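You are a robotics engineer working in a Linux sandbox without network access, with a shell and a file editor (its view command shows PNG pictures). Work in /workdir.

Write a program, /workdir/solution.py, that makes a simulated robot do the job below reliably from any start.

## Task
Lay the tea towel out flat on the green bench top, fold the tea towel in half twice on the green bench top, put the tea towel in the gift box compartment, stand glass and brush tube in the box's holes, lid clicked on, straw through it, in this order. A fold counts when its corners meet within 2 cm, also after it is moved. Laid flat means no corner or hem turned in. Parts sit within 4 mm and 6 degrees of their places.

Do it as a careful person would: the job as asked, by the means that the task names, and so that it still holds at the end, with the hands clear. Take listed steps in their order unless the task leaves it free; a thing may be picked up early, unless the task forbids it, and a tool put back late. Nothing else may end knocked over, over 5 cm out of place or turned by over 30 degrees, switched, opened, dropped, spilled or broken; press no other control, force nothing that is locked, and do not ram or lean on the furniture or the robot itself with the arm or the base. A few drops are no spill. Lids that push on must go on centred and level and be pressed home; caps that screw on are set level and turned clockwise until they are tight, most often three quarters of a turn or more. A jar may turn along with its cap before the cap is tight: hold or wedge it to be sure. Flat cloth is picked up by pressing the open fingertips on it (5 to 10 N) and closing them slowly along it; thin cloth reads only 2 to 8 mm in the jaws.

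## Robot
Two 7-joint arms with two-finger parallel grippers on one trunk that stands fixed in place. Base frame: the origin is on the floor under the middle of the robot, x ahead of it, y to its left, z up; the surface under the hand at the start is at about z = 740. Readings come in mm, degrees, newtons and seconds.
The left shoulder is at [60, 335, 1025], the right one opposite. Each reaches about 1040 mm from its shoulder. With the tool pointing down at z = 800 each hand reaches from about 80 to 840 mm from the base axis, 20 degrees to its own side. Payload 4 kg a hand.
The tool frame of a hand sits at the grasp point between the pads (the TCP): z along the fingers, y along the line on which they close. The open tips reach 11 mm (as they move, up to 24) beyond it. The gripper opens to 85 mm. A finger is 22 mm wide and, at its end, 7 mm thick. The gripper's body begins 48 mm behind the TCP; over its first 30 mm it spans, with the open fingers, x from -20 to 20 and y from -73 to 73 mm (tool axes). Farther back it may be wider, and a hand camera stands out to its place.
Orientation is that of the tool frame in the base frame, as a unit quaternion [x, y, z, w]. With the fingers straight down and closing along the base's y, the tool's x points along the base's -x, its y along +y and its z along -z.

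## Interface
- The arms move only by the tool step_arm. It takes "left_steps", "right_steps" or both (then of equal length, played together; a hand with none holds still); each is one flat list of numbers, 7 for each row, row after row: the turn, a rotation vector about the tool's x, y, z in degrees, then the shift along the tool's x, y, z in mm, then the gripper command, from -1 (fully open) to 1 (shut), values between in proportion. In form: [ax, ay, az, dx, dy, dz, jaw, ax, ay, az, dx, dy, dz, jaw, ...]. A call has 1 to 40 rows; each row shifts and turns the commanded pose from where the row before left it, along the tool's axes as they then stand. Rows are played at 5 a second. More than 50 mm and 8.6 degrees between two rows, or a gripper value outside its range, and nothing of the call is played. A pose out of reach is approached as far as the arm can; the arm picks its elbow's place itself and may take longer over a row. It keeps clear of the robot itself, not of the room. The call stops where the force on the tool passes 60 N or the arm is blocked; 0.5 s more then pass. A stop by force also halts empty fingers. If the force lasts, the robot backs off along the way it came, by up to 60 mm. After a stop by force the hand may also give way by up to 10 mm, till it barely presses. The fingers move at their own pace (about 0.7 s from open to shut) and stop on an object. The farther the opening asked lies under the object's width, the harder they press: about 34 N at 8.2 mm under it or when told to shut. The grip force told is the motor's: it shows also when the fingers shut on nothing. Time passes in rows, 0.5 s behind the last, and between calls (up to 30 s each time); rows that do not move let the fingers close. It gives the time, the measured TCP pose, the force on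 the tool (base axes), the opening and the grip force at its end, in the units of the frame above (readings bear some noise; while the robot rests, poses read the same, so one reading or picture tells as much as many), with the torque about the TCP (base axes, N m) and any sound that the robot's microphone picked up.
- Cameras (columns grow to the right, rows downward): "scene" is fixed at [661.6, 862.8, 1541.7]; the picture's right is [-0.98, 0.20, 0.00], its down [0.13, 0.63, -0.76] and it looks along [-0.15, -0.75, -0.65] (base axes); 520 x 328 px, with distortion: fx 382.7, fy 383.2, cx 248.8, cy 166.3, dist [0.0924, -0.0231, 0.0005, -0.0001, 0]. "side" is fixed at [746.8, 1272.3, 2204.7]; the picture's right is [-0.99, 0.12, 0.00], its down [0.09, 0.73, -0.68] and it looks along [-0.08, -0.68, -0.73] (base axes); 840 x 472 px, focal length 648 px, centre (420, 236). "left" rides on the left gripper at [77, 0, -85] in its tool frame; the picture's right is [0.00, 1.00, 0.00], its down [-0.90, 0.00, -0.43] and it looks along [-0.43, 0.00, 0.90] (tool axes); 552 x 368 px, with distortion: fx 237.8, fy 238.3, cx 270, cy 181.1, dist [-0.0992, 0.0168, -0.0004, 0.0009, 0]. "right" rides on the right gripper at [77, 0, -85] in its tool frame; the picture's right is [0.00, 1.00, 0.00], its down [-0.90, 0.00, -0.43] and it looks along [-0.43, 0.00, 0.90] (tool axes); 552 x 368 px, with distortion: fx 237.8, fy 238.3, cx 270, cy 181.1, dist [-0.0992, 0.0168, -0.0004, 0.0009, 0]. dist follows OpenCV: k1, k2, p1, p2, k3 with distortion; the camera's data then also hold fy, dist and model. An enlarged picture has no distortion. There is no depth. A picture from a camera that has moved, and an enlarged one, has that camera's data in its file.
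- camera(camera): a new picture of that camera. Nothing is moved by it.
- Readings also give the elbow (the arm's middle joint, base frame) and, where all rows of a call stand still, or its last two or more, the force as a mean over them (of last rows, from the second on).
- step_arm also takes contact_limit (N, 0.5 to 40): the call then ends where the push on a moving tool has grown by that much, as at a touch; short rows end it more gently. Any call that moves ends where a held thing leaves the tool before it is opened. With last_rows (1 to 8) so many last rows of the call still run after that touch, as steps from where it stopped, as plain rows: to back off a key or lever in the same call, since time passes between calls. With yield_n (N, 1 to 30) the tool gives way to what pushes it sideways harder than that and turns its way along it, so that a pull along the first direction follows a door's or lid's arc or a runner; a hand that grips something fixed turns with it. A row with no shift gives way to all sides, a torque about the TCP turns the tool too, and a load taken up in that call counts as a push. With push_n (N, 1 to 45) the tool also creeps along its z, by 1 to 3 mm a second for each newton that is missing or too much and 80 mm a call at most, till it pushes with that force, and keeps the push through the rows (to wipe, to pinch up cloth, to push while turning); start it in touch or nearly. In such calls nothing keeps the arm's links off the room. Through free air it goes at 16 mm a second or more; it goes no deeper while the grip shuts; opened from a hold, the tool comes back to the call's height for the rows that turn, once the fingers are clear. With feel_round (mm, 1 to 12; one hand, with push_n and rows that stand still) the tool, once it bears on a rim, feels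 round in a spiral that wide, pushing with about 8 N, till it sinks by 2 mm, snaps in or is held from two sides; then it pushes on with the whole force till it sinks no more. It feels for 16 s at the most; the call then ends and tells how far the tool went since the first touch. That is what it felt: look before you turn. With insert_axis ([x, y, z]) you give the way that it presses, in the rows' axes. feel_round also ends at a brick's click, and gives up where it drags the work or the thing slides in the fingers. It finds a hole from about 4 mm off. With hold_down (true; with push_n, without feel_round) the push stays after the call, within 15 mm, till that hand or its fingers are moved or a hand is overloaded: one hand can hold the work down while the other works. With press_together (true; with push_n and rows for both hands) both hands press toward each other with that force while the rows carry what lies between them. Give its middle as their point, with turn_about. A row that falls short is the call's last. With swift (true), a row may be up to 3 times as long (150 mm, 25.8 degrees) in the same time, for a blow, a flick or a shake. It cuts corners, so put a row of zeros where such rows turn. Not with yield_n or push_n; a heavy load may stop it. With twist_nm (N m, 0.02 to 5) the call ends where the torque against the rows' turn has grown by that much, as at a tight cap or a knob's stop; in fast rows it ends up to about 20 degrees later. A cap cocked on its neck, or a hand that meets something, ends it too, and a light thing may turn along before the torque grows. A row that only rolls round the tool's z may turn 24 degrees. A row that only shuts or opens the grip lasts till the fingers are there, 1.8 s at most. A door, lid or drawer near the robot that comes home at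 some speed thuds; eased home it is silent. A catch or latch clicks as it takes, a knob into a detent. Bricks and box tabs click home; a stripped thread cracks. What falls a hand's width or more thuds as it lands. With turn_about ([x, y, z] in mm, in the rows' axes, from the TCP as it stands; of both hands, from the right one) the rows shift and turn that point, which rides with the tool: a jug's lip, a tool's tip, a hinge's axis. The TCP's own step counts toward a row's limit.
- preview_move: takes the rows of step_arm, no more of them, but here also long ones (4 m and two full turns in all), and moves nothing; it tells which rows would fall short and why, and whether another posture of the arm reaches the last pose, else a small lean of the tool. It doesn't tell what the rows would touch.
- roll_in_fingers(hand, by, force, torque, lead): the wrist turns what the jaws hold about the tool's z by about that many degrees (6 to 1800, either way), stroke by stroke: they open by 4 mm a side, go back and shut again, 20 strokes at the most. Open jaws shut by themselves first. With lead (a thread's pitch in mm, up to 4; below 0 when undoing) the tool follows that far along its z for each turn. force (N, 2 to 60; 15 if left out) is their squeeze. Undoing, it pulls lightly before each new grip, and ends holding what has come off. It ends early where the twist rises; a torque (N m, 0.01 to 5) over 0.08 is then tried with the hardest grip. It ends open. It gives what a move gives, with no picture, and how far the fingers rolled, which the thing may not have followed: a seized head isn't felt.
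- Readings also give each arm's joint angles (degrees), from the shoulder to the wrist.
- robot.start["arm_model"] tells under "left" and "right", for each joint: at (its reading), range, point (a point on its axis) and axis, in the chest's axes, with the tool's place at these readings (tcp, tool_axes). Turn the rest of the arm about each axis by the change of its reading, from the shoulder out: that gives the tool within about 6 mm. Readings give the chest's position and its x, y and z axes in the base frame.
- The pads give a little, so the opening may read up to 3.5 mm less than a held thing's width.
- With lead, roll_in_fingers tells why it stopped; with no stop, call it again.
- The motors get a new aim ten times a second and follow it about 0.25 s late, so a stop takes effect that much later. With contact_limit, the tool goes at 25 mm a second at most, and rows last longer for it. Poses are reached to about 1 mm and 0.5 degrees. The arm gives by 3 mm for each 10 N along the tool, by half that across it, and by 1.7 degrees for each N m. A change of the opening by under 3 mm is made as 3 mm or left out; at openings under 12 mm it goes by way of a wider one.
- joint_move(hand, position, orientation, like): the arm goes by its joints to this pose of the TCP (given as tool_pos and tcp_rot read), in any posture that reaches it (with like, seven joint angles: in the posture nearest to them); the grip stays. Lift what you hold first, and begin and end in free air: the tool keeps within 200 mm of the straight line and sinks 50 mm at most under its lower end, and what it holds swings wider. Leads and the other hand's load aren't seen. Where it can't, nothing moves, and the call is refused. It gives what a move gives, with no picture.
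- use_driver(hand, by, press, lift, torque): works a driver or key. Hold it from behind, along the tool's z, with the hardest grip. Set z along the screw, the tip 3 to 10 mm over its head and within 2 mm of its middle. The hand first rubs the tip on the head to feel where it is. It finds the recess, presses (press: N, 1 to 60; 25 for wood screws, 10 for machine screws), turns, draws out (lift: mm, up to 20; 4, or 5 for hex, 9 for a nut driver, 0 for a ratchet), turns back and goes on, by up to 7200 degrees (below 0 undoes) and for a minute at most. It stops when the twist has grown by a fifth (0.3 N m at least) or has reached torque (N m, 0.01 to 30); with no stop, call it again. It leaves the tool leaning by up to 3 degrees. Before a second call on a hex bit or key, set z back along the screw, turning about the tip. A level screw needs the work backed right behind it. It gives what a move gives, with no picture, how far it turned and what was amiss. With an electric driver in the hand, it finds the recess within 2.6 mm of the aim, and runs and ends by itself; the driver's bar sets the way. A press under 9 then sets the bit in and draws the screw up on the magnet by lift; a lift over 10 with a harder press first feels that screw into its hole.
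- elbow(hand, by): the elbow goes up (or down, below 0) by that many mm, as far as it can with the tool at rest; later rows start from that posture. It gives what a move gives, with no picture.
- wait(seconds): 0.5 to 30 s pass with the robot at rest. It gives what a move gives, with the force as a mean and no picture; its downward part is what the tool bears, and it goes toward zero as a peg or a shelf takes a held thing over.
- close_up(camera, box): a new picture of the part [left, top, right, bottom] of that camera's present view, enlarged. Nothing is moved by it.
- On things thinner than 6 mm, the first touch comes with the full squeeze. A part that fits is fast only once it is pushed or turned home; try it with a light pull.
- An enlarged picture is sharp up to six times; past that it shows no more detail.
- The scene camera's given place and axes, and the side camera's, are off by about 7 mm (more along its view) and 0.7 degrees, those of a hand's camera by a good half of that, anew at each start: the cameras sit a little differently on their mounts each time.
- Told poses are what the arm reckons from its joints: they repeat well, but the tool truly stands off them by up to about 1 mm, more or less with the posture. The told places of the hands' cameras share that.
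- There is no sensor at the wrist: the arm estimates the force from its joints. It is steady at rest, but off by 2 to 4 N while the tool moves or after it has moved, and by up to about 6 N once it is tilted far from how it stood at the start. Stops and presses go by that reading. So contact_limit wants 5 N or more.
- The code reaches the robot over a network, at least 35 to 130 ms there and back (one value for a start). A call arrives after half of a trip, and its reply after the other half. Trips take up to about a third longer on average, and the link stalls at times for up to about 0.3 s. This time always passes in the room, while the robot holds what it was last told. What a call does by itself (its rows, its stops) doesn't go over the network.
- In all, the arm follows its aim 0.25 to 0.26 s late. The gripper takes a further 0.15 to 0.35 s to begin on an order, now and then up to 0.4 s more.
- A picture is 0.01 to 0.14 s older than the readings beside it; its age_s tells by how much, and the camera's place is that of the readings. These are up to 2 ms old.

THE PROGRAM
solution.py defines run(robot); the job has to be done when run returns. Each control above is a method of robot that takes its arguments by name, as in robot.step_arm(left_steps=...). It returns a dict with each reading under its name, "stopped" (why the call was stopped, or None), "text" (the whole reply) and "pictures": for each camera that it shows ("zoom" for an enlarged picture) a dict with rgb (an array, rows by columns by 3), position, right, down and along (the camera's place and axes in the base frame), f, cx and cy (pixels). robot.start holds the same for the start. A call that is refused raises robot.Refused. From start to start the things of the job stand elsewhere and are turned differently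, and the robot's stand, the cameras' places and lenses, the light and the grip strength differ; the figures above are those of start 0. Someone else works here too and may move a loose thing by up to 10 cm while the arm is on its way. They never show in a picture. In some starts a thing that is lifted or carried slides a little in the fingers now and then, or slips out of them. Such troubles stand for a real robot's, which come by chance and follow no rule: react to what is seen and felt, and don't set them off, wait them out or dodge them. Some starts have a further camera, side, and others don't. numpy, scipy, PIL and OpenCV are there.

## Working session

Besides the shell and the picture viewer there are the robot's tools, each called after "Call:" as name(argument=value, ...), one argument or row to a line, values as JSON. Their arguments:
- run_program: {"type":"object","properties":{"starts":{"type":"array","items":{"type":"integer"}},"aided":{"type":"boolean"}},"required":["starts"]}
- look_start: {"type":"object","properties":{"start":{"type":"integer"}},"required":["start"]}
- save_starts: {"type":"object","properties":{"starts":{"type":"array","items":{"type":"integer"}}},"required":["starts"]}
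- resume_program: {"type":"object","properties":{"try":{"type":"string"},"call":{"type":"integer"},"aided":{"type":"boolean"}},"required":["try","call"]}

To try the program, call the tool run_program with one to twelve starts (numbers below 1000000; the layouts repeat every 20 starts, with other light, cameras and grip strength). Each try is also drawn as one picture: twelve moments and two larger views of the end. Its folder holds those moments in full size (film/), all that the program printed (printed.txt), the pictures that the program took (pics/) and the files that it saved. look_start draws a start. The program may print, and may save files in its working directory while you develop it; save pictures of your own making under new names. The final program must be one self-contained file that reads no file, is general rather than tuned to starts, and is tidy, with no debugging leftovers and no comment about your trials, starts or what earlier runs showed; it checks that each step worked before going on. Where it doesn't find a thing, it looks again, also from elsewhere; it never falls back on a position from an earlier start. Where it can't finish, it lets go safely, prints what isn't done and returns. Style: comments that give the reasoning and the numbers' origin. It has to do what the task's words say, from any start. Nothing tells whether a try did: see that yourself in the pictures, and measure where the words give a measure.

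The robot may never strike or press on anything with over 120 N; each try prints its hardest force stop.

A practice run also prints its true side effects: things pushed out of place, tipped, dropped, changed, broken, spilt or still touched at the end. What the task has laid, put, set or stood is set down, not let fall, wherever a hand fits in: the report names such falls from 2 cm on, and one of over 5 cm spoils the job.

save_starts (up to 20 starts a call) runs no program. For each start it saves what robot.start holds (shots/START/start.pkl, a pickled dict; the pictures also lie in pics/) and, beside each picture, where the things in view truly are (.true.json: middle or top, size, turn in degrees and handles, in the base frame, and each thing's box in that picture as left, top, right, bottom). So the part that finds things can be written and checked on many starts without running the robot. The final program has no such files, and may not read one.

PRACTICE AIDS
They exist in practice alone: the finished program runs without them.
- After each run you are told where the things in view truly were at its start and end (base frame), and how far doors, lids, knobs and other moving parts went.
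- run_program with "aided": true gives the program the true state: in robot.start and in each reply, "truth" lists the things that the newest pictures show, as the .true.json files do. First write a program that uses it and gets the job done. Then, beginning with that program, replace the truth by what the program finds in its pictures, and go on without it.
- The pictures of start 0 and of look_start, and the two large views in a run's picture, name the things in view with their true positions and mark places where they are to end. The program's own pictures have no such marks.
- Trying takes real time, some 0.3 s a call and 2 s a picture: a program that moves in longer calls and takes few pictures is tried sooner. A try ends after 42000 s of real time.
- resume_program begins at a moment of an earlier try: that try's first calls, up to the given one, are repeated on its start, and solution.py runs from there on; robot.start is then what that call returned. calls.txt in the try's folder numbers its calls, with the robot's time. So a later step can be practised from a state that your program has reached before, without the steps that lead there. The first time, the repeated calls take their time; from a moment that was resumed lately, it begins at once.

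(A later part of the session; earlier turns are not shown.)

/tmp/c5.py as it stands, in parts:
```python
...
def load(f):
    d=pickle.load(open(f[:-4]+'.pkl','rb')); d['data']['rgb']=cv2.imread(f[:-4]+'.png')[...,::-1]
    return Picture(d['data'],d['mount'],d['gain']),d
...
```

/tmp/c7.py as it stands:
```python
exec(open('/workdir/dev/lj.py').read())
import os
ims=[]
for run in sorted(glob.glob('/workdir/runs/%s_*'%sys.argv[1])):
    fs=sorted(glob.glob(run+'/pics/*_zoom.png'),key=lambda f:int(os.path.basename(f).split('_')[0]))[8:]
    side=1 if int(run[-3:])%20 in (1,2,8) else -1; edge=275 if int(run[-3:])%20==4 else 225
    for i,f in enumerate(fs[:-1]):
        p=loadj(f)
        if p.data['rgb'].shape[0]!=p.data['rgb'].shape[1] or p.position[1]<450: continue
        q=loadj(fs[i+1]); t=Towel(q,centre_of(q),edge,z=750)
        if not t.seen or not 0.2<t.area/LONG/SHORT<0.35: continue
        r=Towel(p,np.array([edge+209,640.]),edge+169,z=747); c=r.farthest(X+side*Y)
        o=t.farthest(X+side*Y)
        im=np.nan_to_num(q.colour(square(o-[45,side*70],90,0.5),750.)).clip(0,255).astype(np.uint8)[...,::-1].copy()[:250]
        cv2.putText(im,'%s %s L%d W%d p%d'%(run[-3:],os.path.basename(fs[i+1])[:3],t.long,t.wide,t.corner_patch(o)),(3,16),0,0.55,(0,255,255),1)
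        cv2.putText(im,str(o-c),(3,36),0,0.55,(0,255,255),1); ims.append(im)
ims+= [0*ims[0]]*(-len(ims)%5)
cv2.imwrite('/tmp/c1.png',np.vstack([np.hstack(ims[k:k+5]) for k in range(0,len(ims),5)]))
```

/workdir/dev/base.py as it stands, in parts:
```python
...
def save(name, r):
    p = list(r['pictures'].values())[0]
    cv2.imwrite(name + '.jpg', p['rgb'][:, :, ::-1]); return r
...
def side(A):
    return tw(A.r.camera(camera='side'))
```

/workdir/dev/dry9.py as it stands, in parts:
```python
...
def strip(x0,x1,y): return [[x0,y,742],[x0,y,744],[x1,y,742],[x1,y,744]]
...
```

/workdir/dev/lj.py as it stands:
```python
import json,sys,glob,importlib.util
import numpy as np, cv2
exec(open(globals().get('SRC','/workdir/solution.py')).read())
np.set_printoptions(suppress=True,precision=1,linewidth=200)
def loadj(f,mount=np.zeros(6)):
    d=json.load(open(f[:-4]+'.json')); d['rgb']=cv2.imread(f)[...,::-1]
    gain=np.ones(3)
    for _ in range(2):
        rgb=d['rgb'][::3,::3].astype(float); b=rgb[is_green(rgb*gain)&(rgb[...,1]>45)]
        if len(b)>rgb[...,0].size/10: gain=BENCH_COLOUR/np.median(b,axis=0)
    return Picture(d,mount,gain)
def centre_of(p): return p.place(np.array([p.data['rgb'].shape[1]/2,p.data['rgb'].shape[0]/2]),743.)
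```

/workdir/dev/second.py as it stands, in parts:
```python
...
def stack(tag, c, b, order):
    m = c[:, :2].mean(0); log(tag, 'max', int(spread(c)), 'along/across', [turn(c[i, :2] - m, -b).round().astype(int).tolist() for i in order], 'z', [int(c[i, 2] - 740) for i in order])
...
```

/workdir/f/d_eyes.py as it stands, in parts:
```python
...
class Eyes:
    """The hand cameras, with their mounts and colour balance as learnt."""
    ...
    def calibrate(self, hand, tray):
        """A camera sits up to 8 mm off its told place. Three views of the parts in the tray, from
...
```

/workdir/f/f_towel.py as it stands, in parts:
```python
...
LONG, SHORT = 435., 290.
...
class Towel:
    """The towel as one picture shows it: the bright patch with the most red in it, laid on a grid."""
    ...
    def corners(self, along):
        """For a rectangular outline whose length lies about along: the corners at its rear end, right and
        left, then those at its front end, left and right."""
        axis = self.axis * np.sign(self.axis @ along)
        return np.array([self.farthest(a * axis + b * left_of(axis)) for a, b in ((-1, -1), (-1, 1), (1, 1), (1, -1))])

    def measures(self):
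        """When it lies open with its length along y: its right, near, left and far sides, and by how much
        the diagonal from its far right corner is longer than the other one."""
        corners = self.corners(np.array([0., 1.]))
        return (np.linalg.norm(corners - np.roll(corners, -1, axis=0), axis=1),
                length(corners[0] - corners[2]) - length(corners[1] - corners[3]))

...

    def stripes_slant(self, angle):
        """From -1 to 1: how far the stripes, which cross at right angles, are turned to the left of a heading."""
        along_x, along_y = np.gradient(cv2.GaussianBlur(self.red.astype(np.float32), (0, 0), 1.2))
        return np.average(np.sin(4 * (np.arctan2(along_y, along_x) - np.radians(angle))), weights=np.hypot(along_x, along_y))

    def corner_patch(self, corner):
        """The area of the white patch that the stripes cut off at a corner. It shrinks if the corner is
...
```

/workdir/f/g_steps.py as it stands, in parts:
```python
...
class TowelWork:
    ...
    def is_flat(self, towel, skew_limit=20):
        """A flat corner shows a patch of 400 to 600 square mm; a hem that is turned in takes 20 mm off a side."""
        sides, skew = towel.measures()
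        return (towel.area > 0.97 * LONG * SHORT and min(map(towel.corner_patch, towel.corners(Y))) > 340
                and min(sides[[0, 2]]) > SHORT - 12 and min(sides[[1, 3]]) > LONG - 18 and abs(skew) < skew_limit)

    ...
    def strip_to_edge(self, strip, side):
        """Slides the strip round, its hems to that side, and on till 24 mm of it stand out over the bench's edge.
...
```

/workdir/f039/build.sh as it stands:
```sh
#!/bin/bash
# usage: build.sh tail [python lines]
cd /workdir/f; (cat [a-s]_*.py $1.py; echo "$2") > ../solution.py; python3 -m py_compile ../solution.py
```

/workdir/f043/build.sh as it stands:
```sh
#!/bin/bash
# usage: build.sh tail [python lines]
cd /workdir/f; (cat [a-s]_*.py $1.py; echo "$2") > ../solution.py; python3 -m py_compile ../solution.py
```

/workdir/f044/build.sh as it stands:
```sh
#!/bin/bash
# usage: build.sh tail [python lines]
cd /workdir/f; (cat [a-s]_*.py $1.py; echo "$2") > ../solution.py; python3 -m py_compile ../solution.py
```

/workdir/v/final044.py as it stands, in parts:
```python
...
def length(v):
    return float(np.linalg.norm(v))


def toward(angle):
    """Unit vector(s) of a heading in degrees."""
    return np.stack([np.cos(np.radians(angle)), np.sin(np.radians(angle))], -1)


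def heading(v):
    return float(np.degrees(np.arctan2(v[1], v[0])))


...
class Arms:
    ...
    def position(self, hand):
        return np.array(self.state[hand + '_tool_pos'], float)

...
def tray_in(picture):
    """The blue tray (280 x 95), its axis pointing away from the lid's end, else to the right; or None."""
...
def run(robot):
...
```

View /tmp/c1.png

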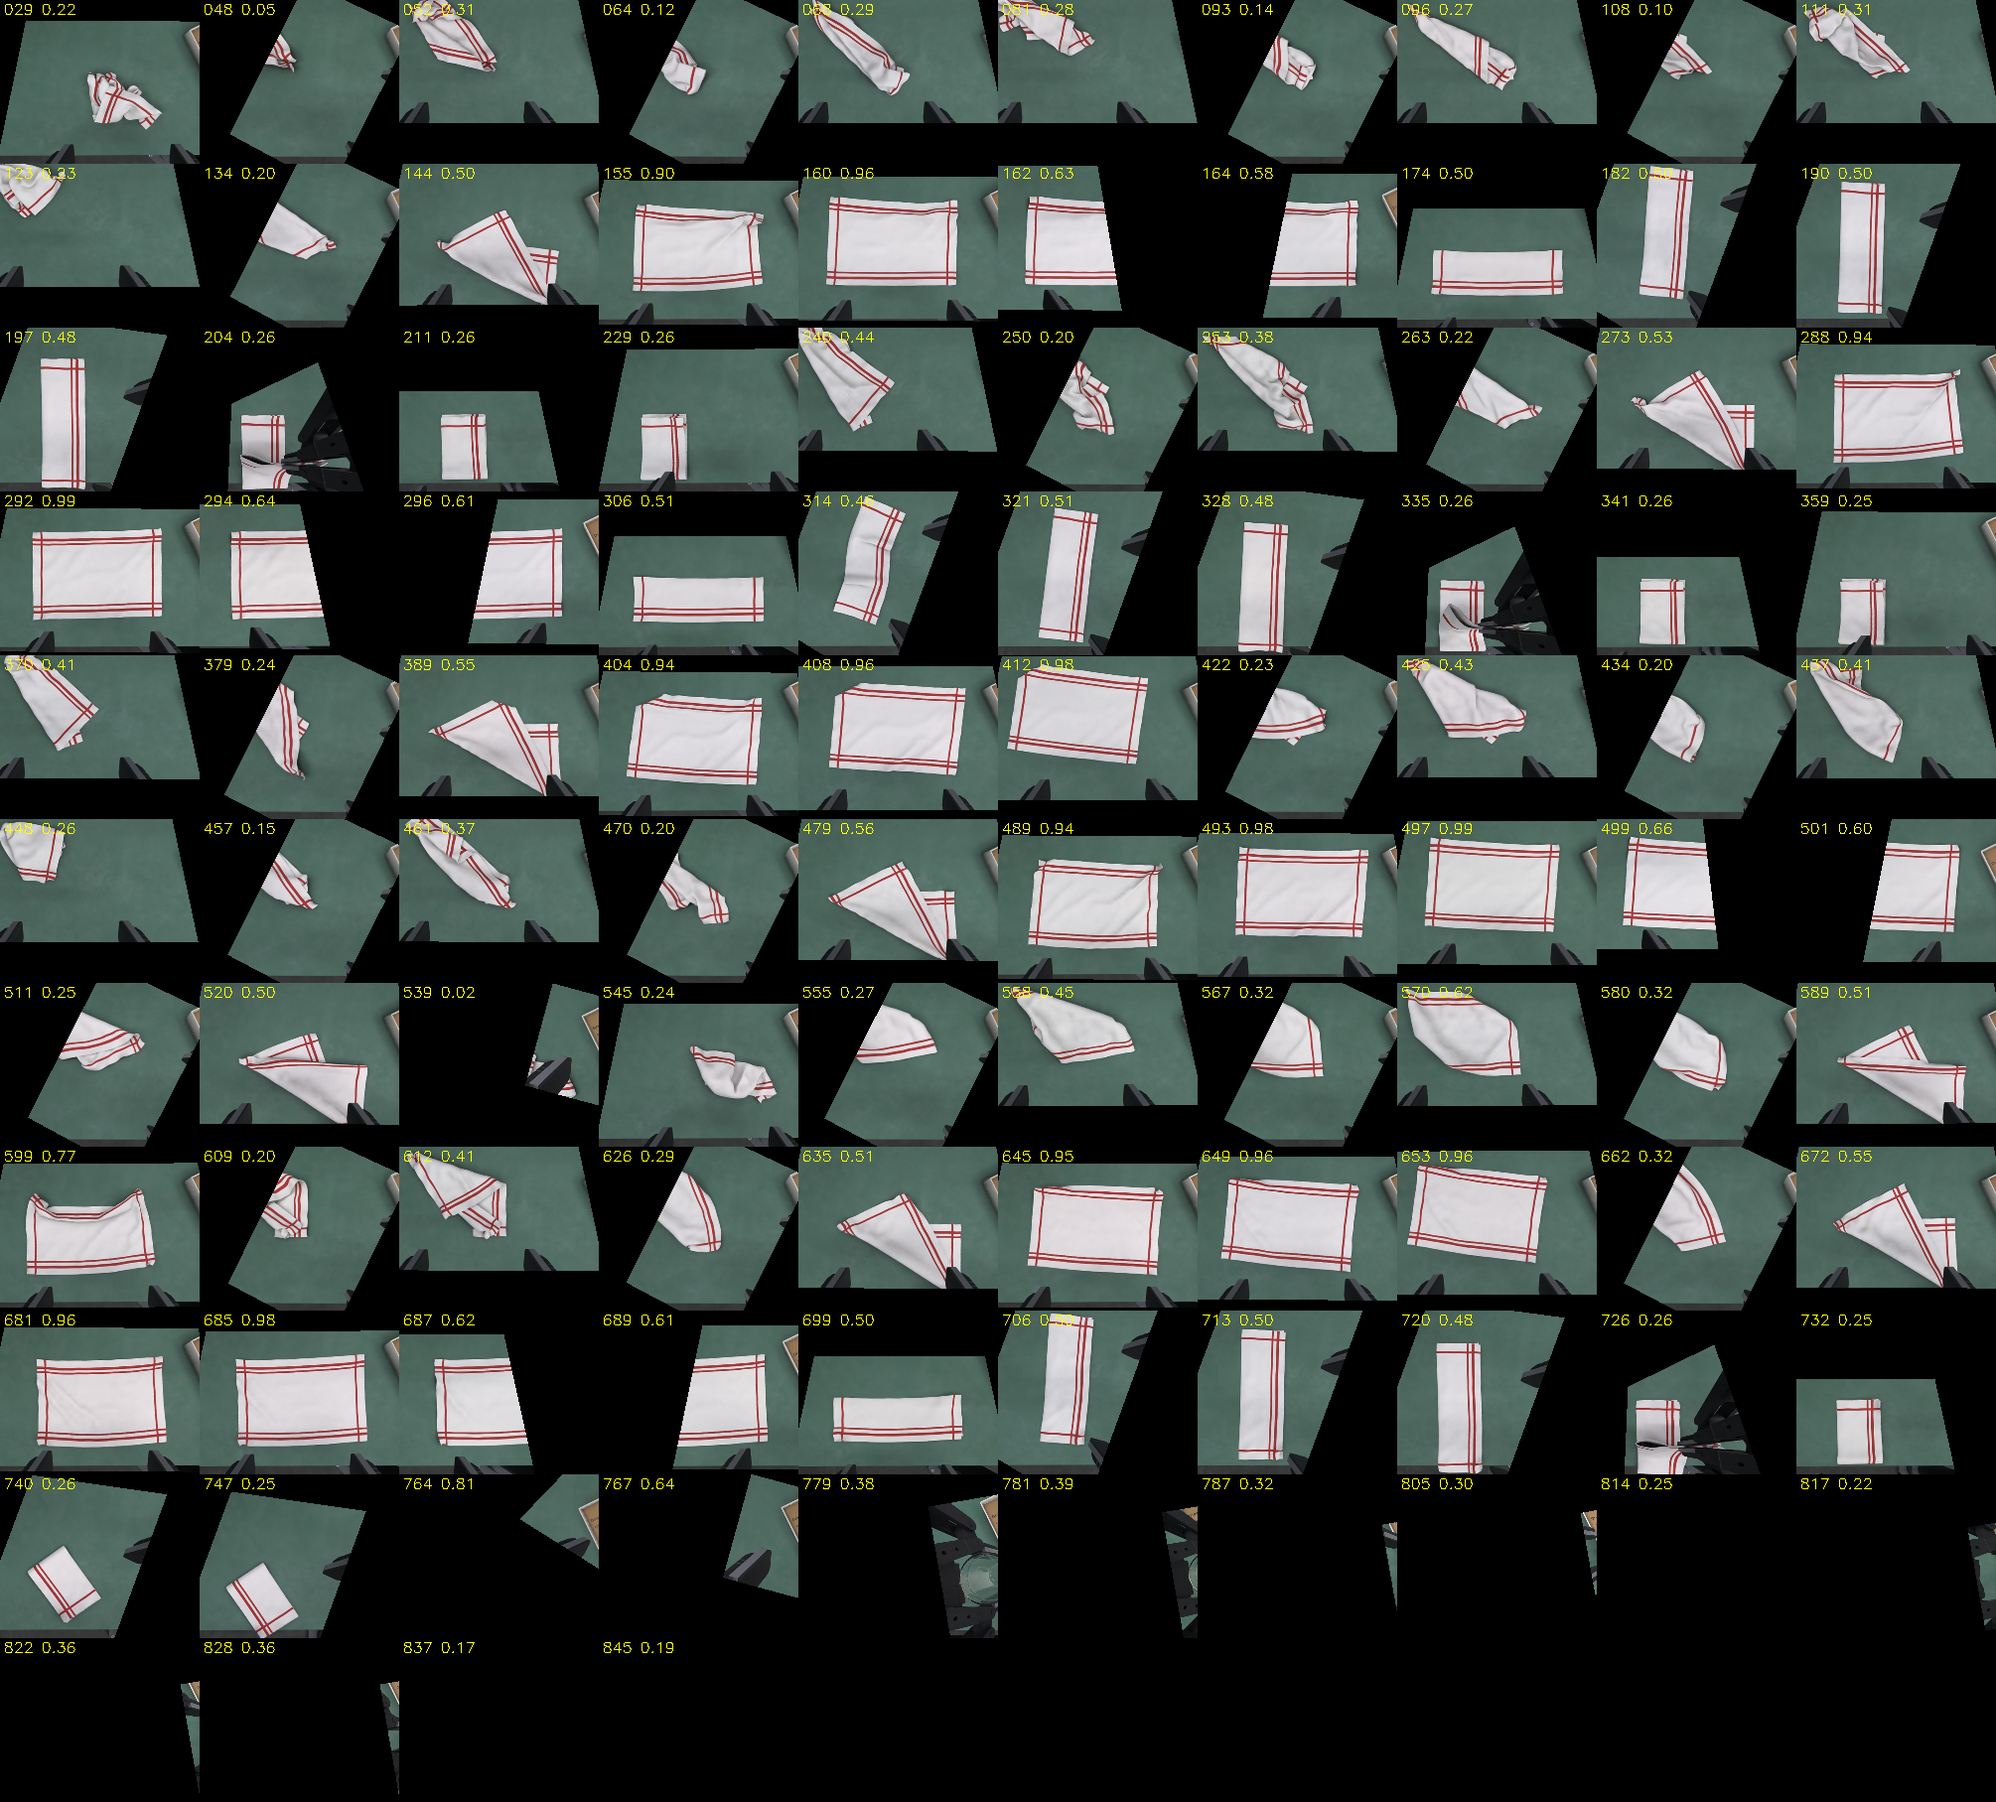

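```bash
cd /workdir && sed -i "s/if p.data\['rgb'\].shape\[0\]!=p.data\['rgb'\].shape\[1\] or p.position\[1\]<450: continue/if p.position[2]>1020 or p.position[1]<450: continue/" /tmp/c7.py && python3 /tmp/c7.py 044
```

```text
(no output)
```

View /tmp/c1.png

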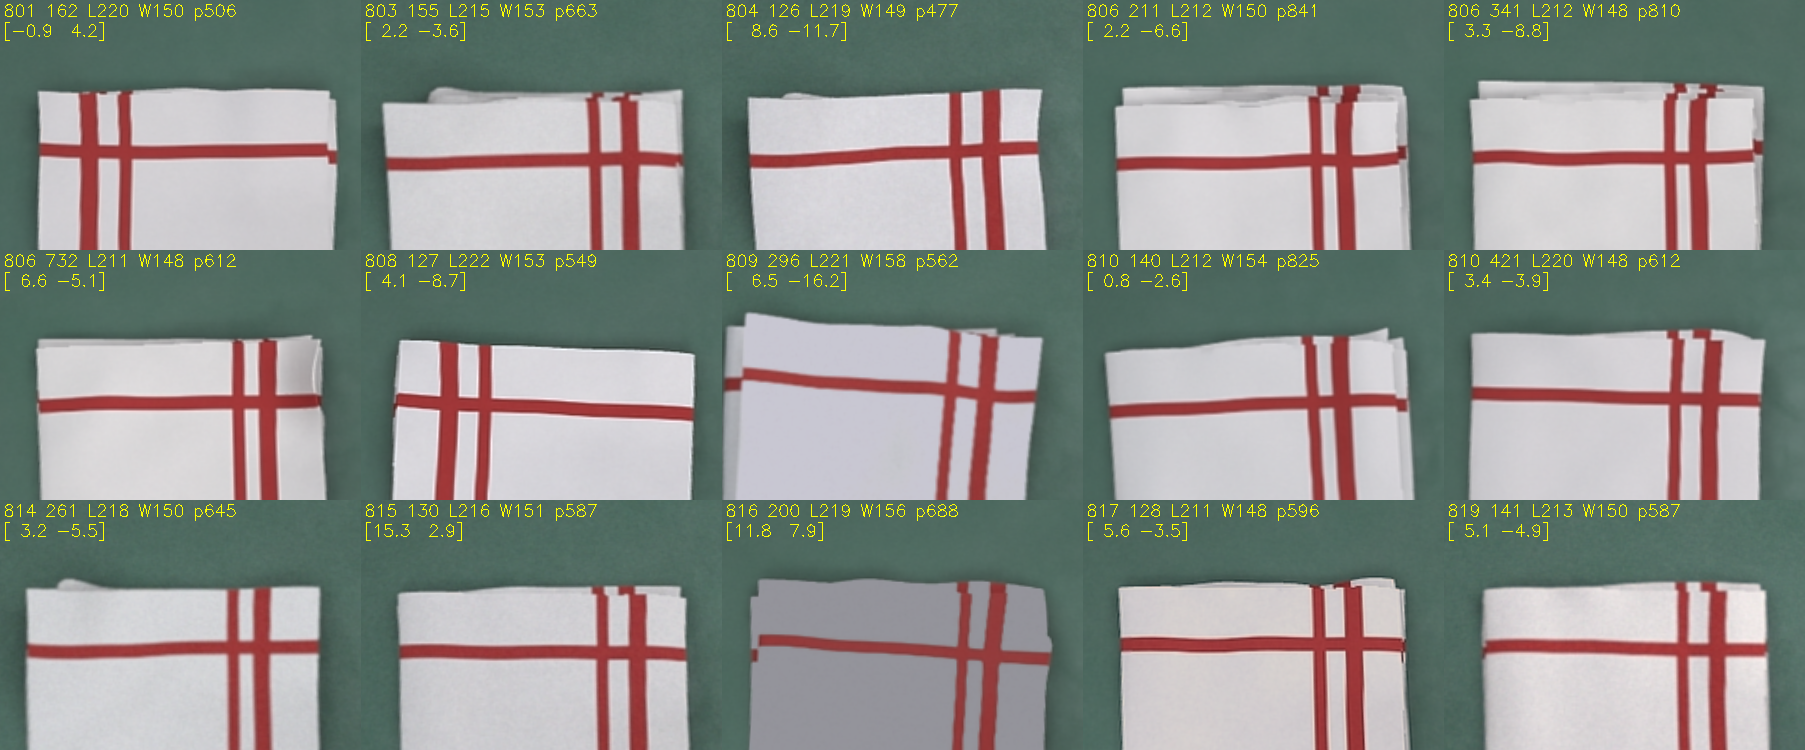

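```bash
cd /workdir && cat >> dev/lj.py <<'E'
import os,pickle
def zooms(run): return sorted(glob.glob(run+'/pics/*_zoom.png'),key=lambda f:int(os.path.basename(f).split('_')[0]))
def mount_of(run):
    """the left camera's mount, by replaying calibrate on the recorded pictures"""
    if os.path.exists(run+'/mount.npy'): return np.load(run+'/mount.npy')
    tray=next(t for f in sorted(glob.glob(run+'/pics/*_left.png'))[1:] if (t:=tray_in(loadj(f))))
    fs=[f for f in zooms(run)[:8] if 1060<loadj(f).position[2]<1135][:3]; it=iter(fs)
    class A:
        def move(s,**k): pass
    e=Eyes(A()); e.close=lambda *a: loadj(next(it))
    assert e.calibrate('left',tray.centre); np.save(run+'/mount.npy',e.mount['left']); return e.mount['left']
E
python3 - <<'E'
s=open('/tmp/c7.py').read()
s=s.replace("    for i,f in enumerate(fs[:-1]):","    M=mount_of(run)\n    for i,f in enumerate(fs[:-1]):").replace("p=loadj(f)","p=loadj(f,M)").replace("loadj(fs[i+1])","loadj(fs[i+1],M)")
s=s.replace("; ims.append(im)","; ims.append(im); print(run[-3:],os.path.basename(fs[i+1])[:3],round(t.long),round(t.wide),round(t.corner_patch(o)),o-c,round(length(o-c),1))")
open('/tmp/c7.py','w').write(s)
E
time python3 /tmp/c7.py 044; grep -n "def strip_to_edge" -A62 f/g_steps.py | cut -c1-200
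```

```text
801 162 223 152 506 [-0.6  5. ] 5.0
803 155 218 155 639 [ 1.8 -0.3] 1.8
804 126 222 152 524 [ 0.2 -1.2] 1.2
806 211 217 153 898 [-0.3 -2. ] 2.0
806 341 217 151 850 [ 0.8 -2.7] 2.8
806 732 217 152 616 [ 4.2 -0.5] 4.2
808 127 220 152 556 [ 0.6 -1.1] 1.2
809 296 220 158 549 [ -4.4 -13.2] 13.9
810 140 216 157 832 [6.5 3.1] 7.2
810 421 223 150 619 [ 1.6 -2.7] 3.1
814 261 222 151 616 [-0.9 -3. ] 3.1
815 130 220 154 594 [11.2  0.6] 11.2
816 200 221 157 693 [8.6 2.1] 8.8
817 128 219 154 623 [ 0.9 -2.6] 2.7
819 141 219 153 603 [2.4 1.8] 3.0
276:    def strip_to_edge(self, strip, side):
277-        """Slides the strip round, its hems to that side, and on till 24 mm of it stand out over the bench's edge.
278-        Gives the hems' corner at that end."""
279-        yaw = nearest(heading(strip.axis), 90, 180) + 90
280-        slide(self.arms, [*strip.centre, yaw], [self.edge + 290, CLAMP_Y - 20, 180 - 90 * side], 0.5)
281-        x, ends = self.edge + 290, [self.edge + 20, self.edge - 24]  # the first pull also straightens it
282-        for attempt in range(5):
283-            strip = self.at_edge(x, CLOTH_TOP)
284-            corners = strip.corners(X)[:2]
285-            axis = rectangle(strip.outline[strip.outline[:, 0] < corners[:, 0].min() + 230])[1]
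286-            middle, along, end = corners.mean(0), toward(nearest(heading(axis), 0, 90)), ends[min(attempt, 1)]
287-            log('  end', corners.round().tolist(), 'along', heading(along))  #DBG
288-            # An end that droops seems to reach only just beyond the edge.
289-            if attempt > 1 and end - 8 < middle[0] < self.edge and abs(middle[1] - CLAMP_Y) < 30:
290-                return corners[int(side > 0)]
291-            slide(self.arms, [*(middle + 55 * along), 180 + heading(along)], [end + 55, CLAMP_Y, 180], 0.5)
292-            x = end + LONG / 2
293-        raise Failed("the towel could not be slid to the bench's edge")
294-
295-    def fold_again(self, strip, side):
296-        """A pinch would shift the layers. So one end of the strip is taken where it stands out over the
297-        bench's edge, and laid over on the other end. The hems come to lie on the left (side 1) or right (-1)."""
298-        arms, edge = self.arms, self.edge
299-        beside = 62 * side  # from the hems to the fingers; nearer to them, the corners flop over
300-        at = np.array([edge - 6, self.strip_to_edge(strip, side)[1] - beside])
301-        clamp(arms, at)
302-        held = lambda xy, height, tilt: tip_aim('left', xy, height, 270, lean=tilt * X)
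303-        arc = lambda keys: [held(at + ahead * X, height, tilt) for ahead, height, tilt in between(keys, 3)]
304-        # First back, which draws the other end within reach of a hand that points toward the robot.
305-        lead(arms, arc([(0, 8, 57), (-64, 60, 55), (-142, 100, 50), (-85, 170, 20), (-10, 165, 0), (95, 110, -12)]), 30, rest=2)
306-        CFG['tag'] = 'far'  #DBG
307-        rest = Towel(self.eyes.close(at + 215 * X, BENCH + 7, 125), at + 215 * X, at[0] + 175, z=BENCH + 7)
308-        if not rest.seen:
309-            raise Failed("the strip's other end was not found")
310-        corner = rest.farthest(X + side * Y)
311-        end = rest.outline[abs(rest.outline[:, 1] - corner[1] + 35 * side) < 25, 0].max()
312-        # The flap in the jaws lands about 20 mm beyond them.
313-        goal = np.array([end - 20, corner[1] - beside])
314-        log('  far', corner, end, 'goal', goal, np.array(self.eyes.fresh.get('tea towel', {}).get('own_corners', 0)).astype(int).tolist())  #DBG
315-        # The flap has to fall forward, so the hand leans as far as its wrist can follow while it draws out.
316-        wrist = lambda tilt: length([*(goal + 26 * X), BENCH + 20] - (WRIST_BACK + 24) * finger_axis(-tilt * X) - SHOULDER['left'])
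317-        tilt = next((tilt for tilt in range(46, 25, -1) if wrist(tilt) < 712), 25)
318-        lead(arms, arc([(95, 110, -12), (150, 50, -tilt)]), 30)
319-        lead(arms, held(goal, 10, -tilt), 14)
320-        CFG['tag'] = 'f2over'; self.eyes.close(arms.tip('left')[:2], 750, 130); log('     over', tilt, arms.tip('left'), np.array(self.eyes.fresh.get('tea towel', {}).get('own_corners', 0)).astype
321-        unclamp(arms)
322-        stack = self.find(corner - [105, 70 * side], 330, z=BENCH + 10, tag='fold2')
323-        outermost = stack.farthest(X + side * Y)
324-        patch = stack.corner_patch(outermost)
325-        self.report('FOLD2 %d %d patch %d side %d' % (stack.long, stack.wide, patch, side), stack.true)  #DBG
326-        CFG['tag'] = 'f2corner'; self.eyes.close(stack.farthest(X + side * Y), 748, 70)  #DBG
327-        log('  beyond', outermost - corner)  #DBG
328-        # Lower layers that stick out by 10 mm swell the corner's patch to 770; a flap that overshoots moves the corner.
329-        if stack.long > LONG / 2 + 14 or stack.wide > SHORT / 2 + 14 or not 400 < patch < 770 or length(outermost - corner) > 14:
330-            raise Failed('the second fold is askew')
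331-        return stack
332-
333-    def peek(self, tag):  #DBG
334-        CFG['tag'] = tag; self.eyes.close(self.arms.tip('left')[:2], self.arms.tip('left')[2], 110); t = self.eyes.fresh.get('tea towel')  #DBG
335-        self.report(tag.upper() + ' w %.1f' % self.arms.opening('left'), t and np.array(t['own_corners']))  #DBG
336-
337-    def report(self, tag, c):  #DBG
338-        log(tag, c is not None and ['max', round(max(length(a - b) for a in c for b in c)), 'xy', round(max(length((a - b)[:2]) for a in c for b in c)), (c - [*c[:, :2].mean(0), 740]).round().asty
real	0m28.484s
user	0m25.049s
sys	0m1.086s
```

```bash
cd /workdir && cat dev/ed.py && python3 - <<'E'
exec(open('/workdir/dev/ed.py').read())
F='/workdir/f/f_towel.py'; G='/workdir/f/g_steps.py'
def rep(f,a,b):
    s=open(f).read(); assert s.count(a)==1,(s.count(a),a); open(f,'w').write(s.replace(a,b))
rep(F,'''    def stripes_slant(self''','''    def bluntest_corner(self):
        """When it lies open: the most cloth (square mm) that shows within 10 mm of a corner's tip, along its diagonal."""
        depths = self.grid[self.cloth] @ toward(heading(self.axis) + np.arange(45, 360, 90)).T
        return (depths > depths.max(0) - 10).sum(0).max() * self.STEP ** 2

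    def middle_y(self, x):
        """When it lies folded along x: the y of its middle line near this x."""
        return self.grid[self.cloth & (abs(self.grid[..., 0] - x) < 15)][:, 1].mean()

    def stripes_slant(self''')
rep(G,'''        """A flat corner shows a patch of 400 to 600 square mm; a hem that is turned in takes 20 mm off a side."""
        sides, skew = towel.measures()
        return (towel.area > 0.97 * LONG * SHORT and min(map(towel.corner_patch, towel.corners(Y))) > 340
''','''        """A flat corner shows a patch of 400 to 600 square mm and a tip of 100 to 200, one that is turned in a tip
        of 350. A hem that is turned in takes 20 mm off a side."""
        sides, skew = towel.measures()
        return (towel.area > 0.97 * LONG * SHORT
                and min(map(towel.corner_patch, towel.corners(Y))) > 340 and towel.bluntest_corner() < 245
''')
rep(G,"        Gives the hems' corner at that end.","        Gives the y of its middle line at the edge.")
rep(G,"                return corners[int(side > 0)]\n","                return strip.middle_y(self.edge + 20)\n")
rep(G,'''        beside = 62 * side  # from the hems to the fingers; nearer to them, the corners flop over
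        at = np.array([edge - 6, self.strip_to_edge(strip, side)[1] - beside])
''','''        # The fingers take it 10 mm off its middle line; nearer to the hems, the corners would flop over.
        at = np.array([edge - 6, self.strip_to_edge(strip, side) + 10 * side])
''')
rep(G,'''        # The flap in the jaws lands about 20 mm beyond them.
        goal = np.array([end - 20, corner[1] - beside])
''','''        # The flap in the jaws lands about 20 mm beyond them, and 2 mm toward its crease.
        goal = np.array([end - 20, rest.middle_y(end - 30) + 12 * side])
''')
rep(G,'''        # Lower layers that stick out by 10 mm swell the corner's patch to 770; a flap that overshoots moves the corner.
        if stack.long > LONG / 2 + 14 or stack.wide > SHORT / 2 + 14 or not 400 < patch < 770 or length(outermost - corner) > 14:
''','''        # Lower layers that stick out by 13 mm swell the corner's patch till it is lost. A flap that overshoots moves
        # the corner, which lengthwise may also have been pushed along.
        if stack.long > LONG / 2 + 14 or stack.wide > SHORT / 2 + 14 or patch < 400 or any(abs(outermost - corner) > [14, 10]):
''')
E
python3 dev/strip.py /tmp/new.py && cat > /tmp/c8.py <<'E'
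SRC='/tmp/new.py'
exec(open('/workdir/dev/lj.py').read())
for run in sorted(glob.glob('/workdir/runs/044_start*')):
    M=mount_of(run); s=''
    for f in zooms(run)[8:]:
        p=loadj(f,M)
        if p.position[2]<1100: continue
        t=Towel(p,centre_of(p),225)
        if t.seen and t.whole and t.area>0.96*LONG*SHORT and min(map(t.corner_patch,t.corners(Y)))>340:
            s+=' %s:%d%s'%(os.path.basename(f)[:3],t.bluntest_corner(),'*' if TowelWork.is_flat(None,t) else '')
    print(run[-3:],s)
E
python3 /tmp/c8.py
```

```text
def sub(f,a,b,n=1):
    s=open(f).read(); assert s.count(a)>=1,(f,a[:60]); assert n!=1 or s.count(a)==1,(f,a[:60],s.count(a)); open(f,'w').write(s.replace(a,b))
def cut(f,a,b,new):
    s=open(f).read(); i=s.index(a); j=s.index(b,i) if b else len(s); open(f,'w').write(s[:i]+new+s[j:])
undefined set()
unused ['_', '__init__', 'run']
unused attrs set()
1606 lines; longest 144
801  109:157*
803  097:193* 102:180*
804  071:144*
806  160:177* 292:180* 493:146 497:148* 681:173* 685:164*
808  066:186 072:168
809  197:328 202:344 206:339 211:364 242:193* 247:213*
810  086:177* 259:141* 369:171* 373:182*
814  207:209* 211:195*
815  063:186 069:173 074:168*
816  149:400
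817  072:184*
819  087:186*
```

```bash
cd /workdir && f/build.sh t_run && (ALL=1 timeout 500 python3 dev/dryc.py 9 q 2>&1 | tail -5); python3 dev/strip.py solution.py && cp solution.py v/final045.py && cp -r f f045
```

```text
curl [np.float64(-0.1), np.float64(1.9)]
-- out
JOINT MOVE left [-4. 15. -4. 79.  1. 86. -0.]
JOINT MOVE right [-21.  17. -28.  79.   8.  86.  -7.]
done 357.6000000000001
undefined set()
unused ['_', '__init__', 'run']
unused attrs set()
1606 lines; longest 144
```

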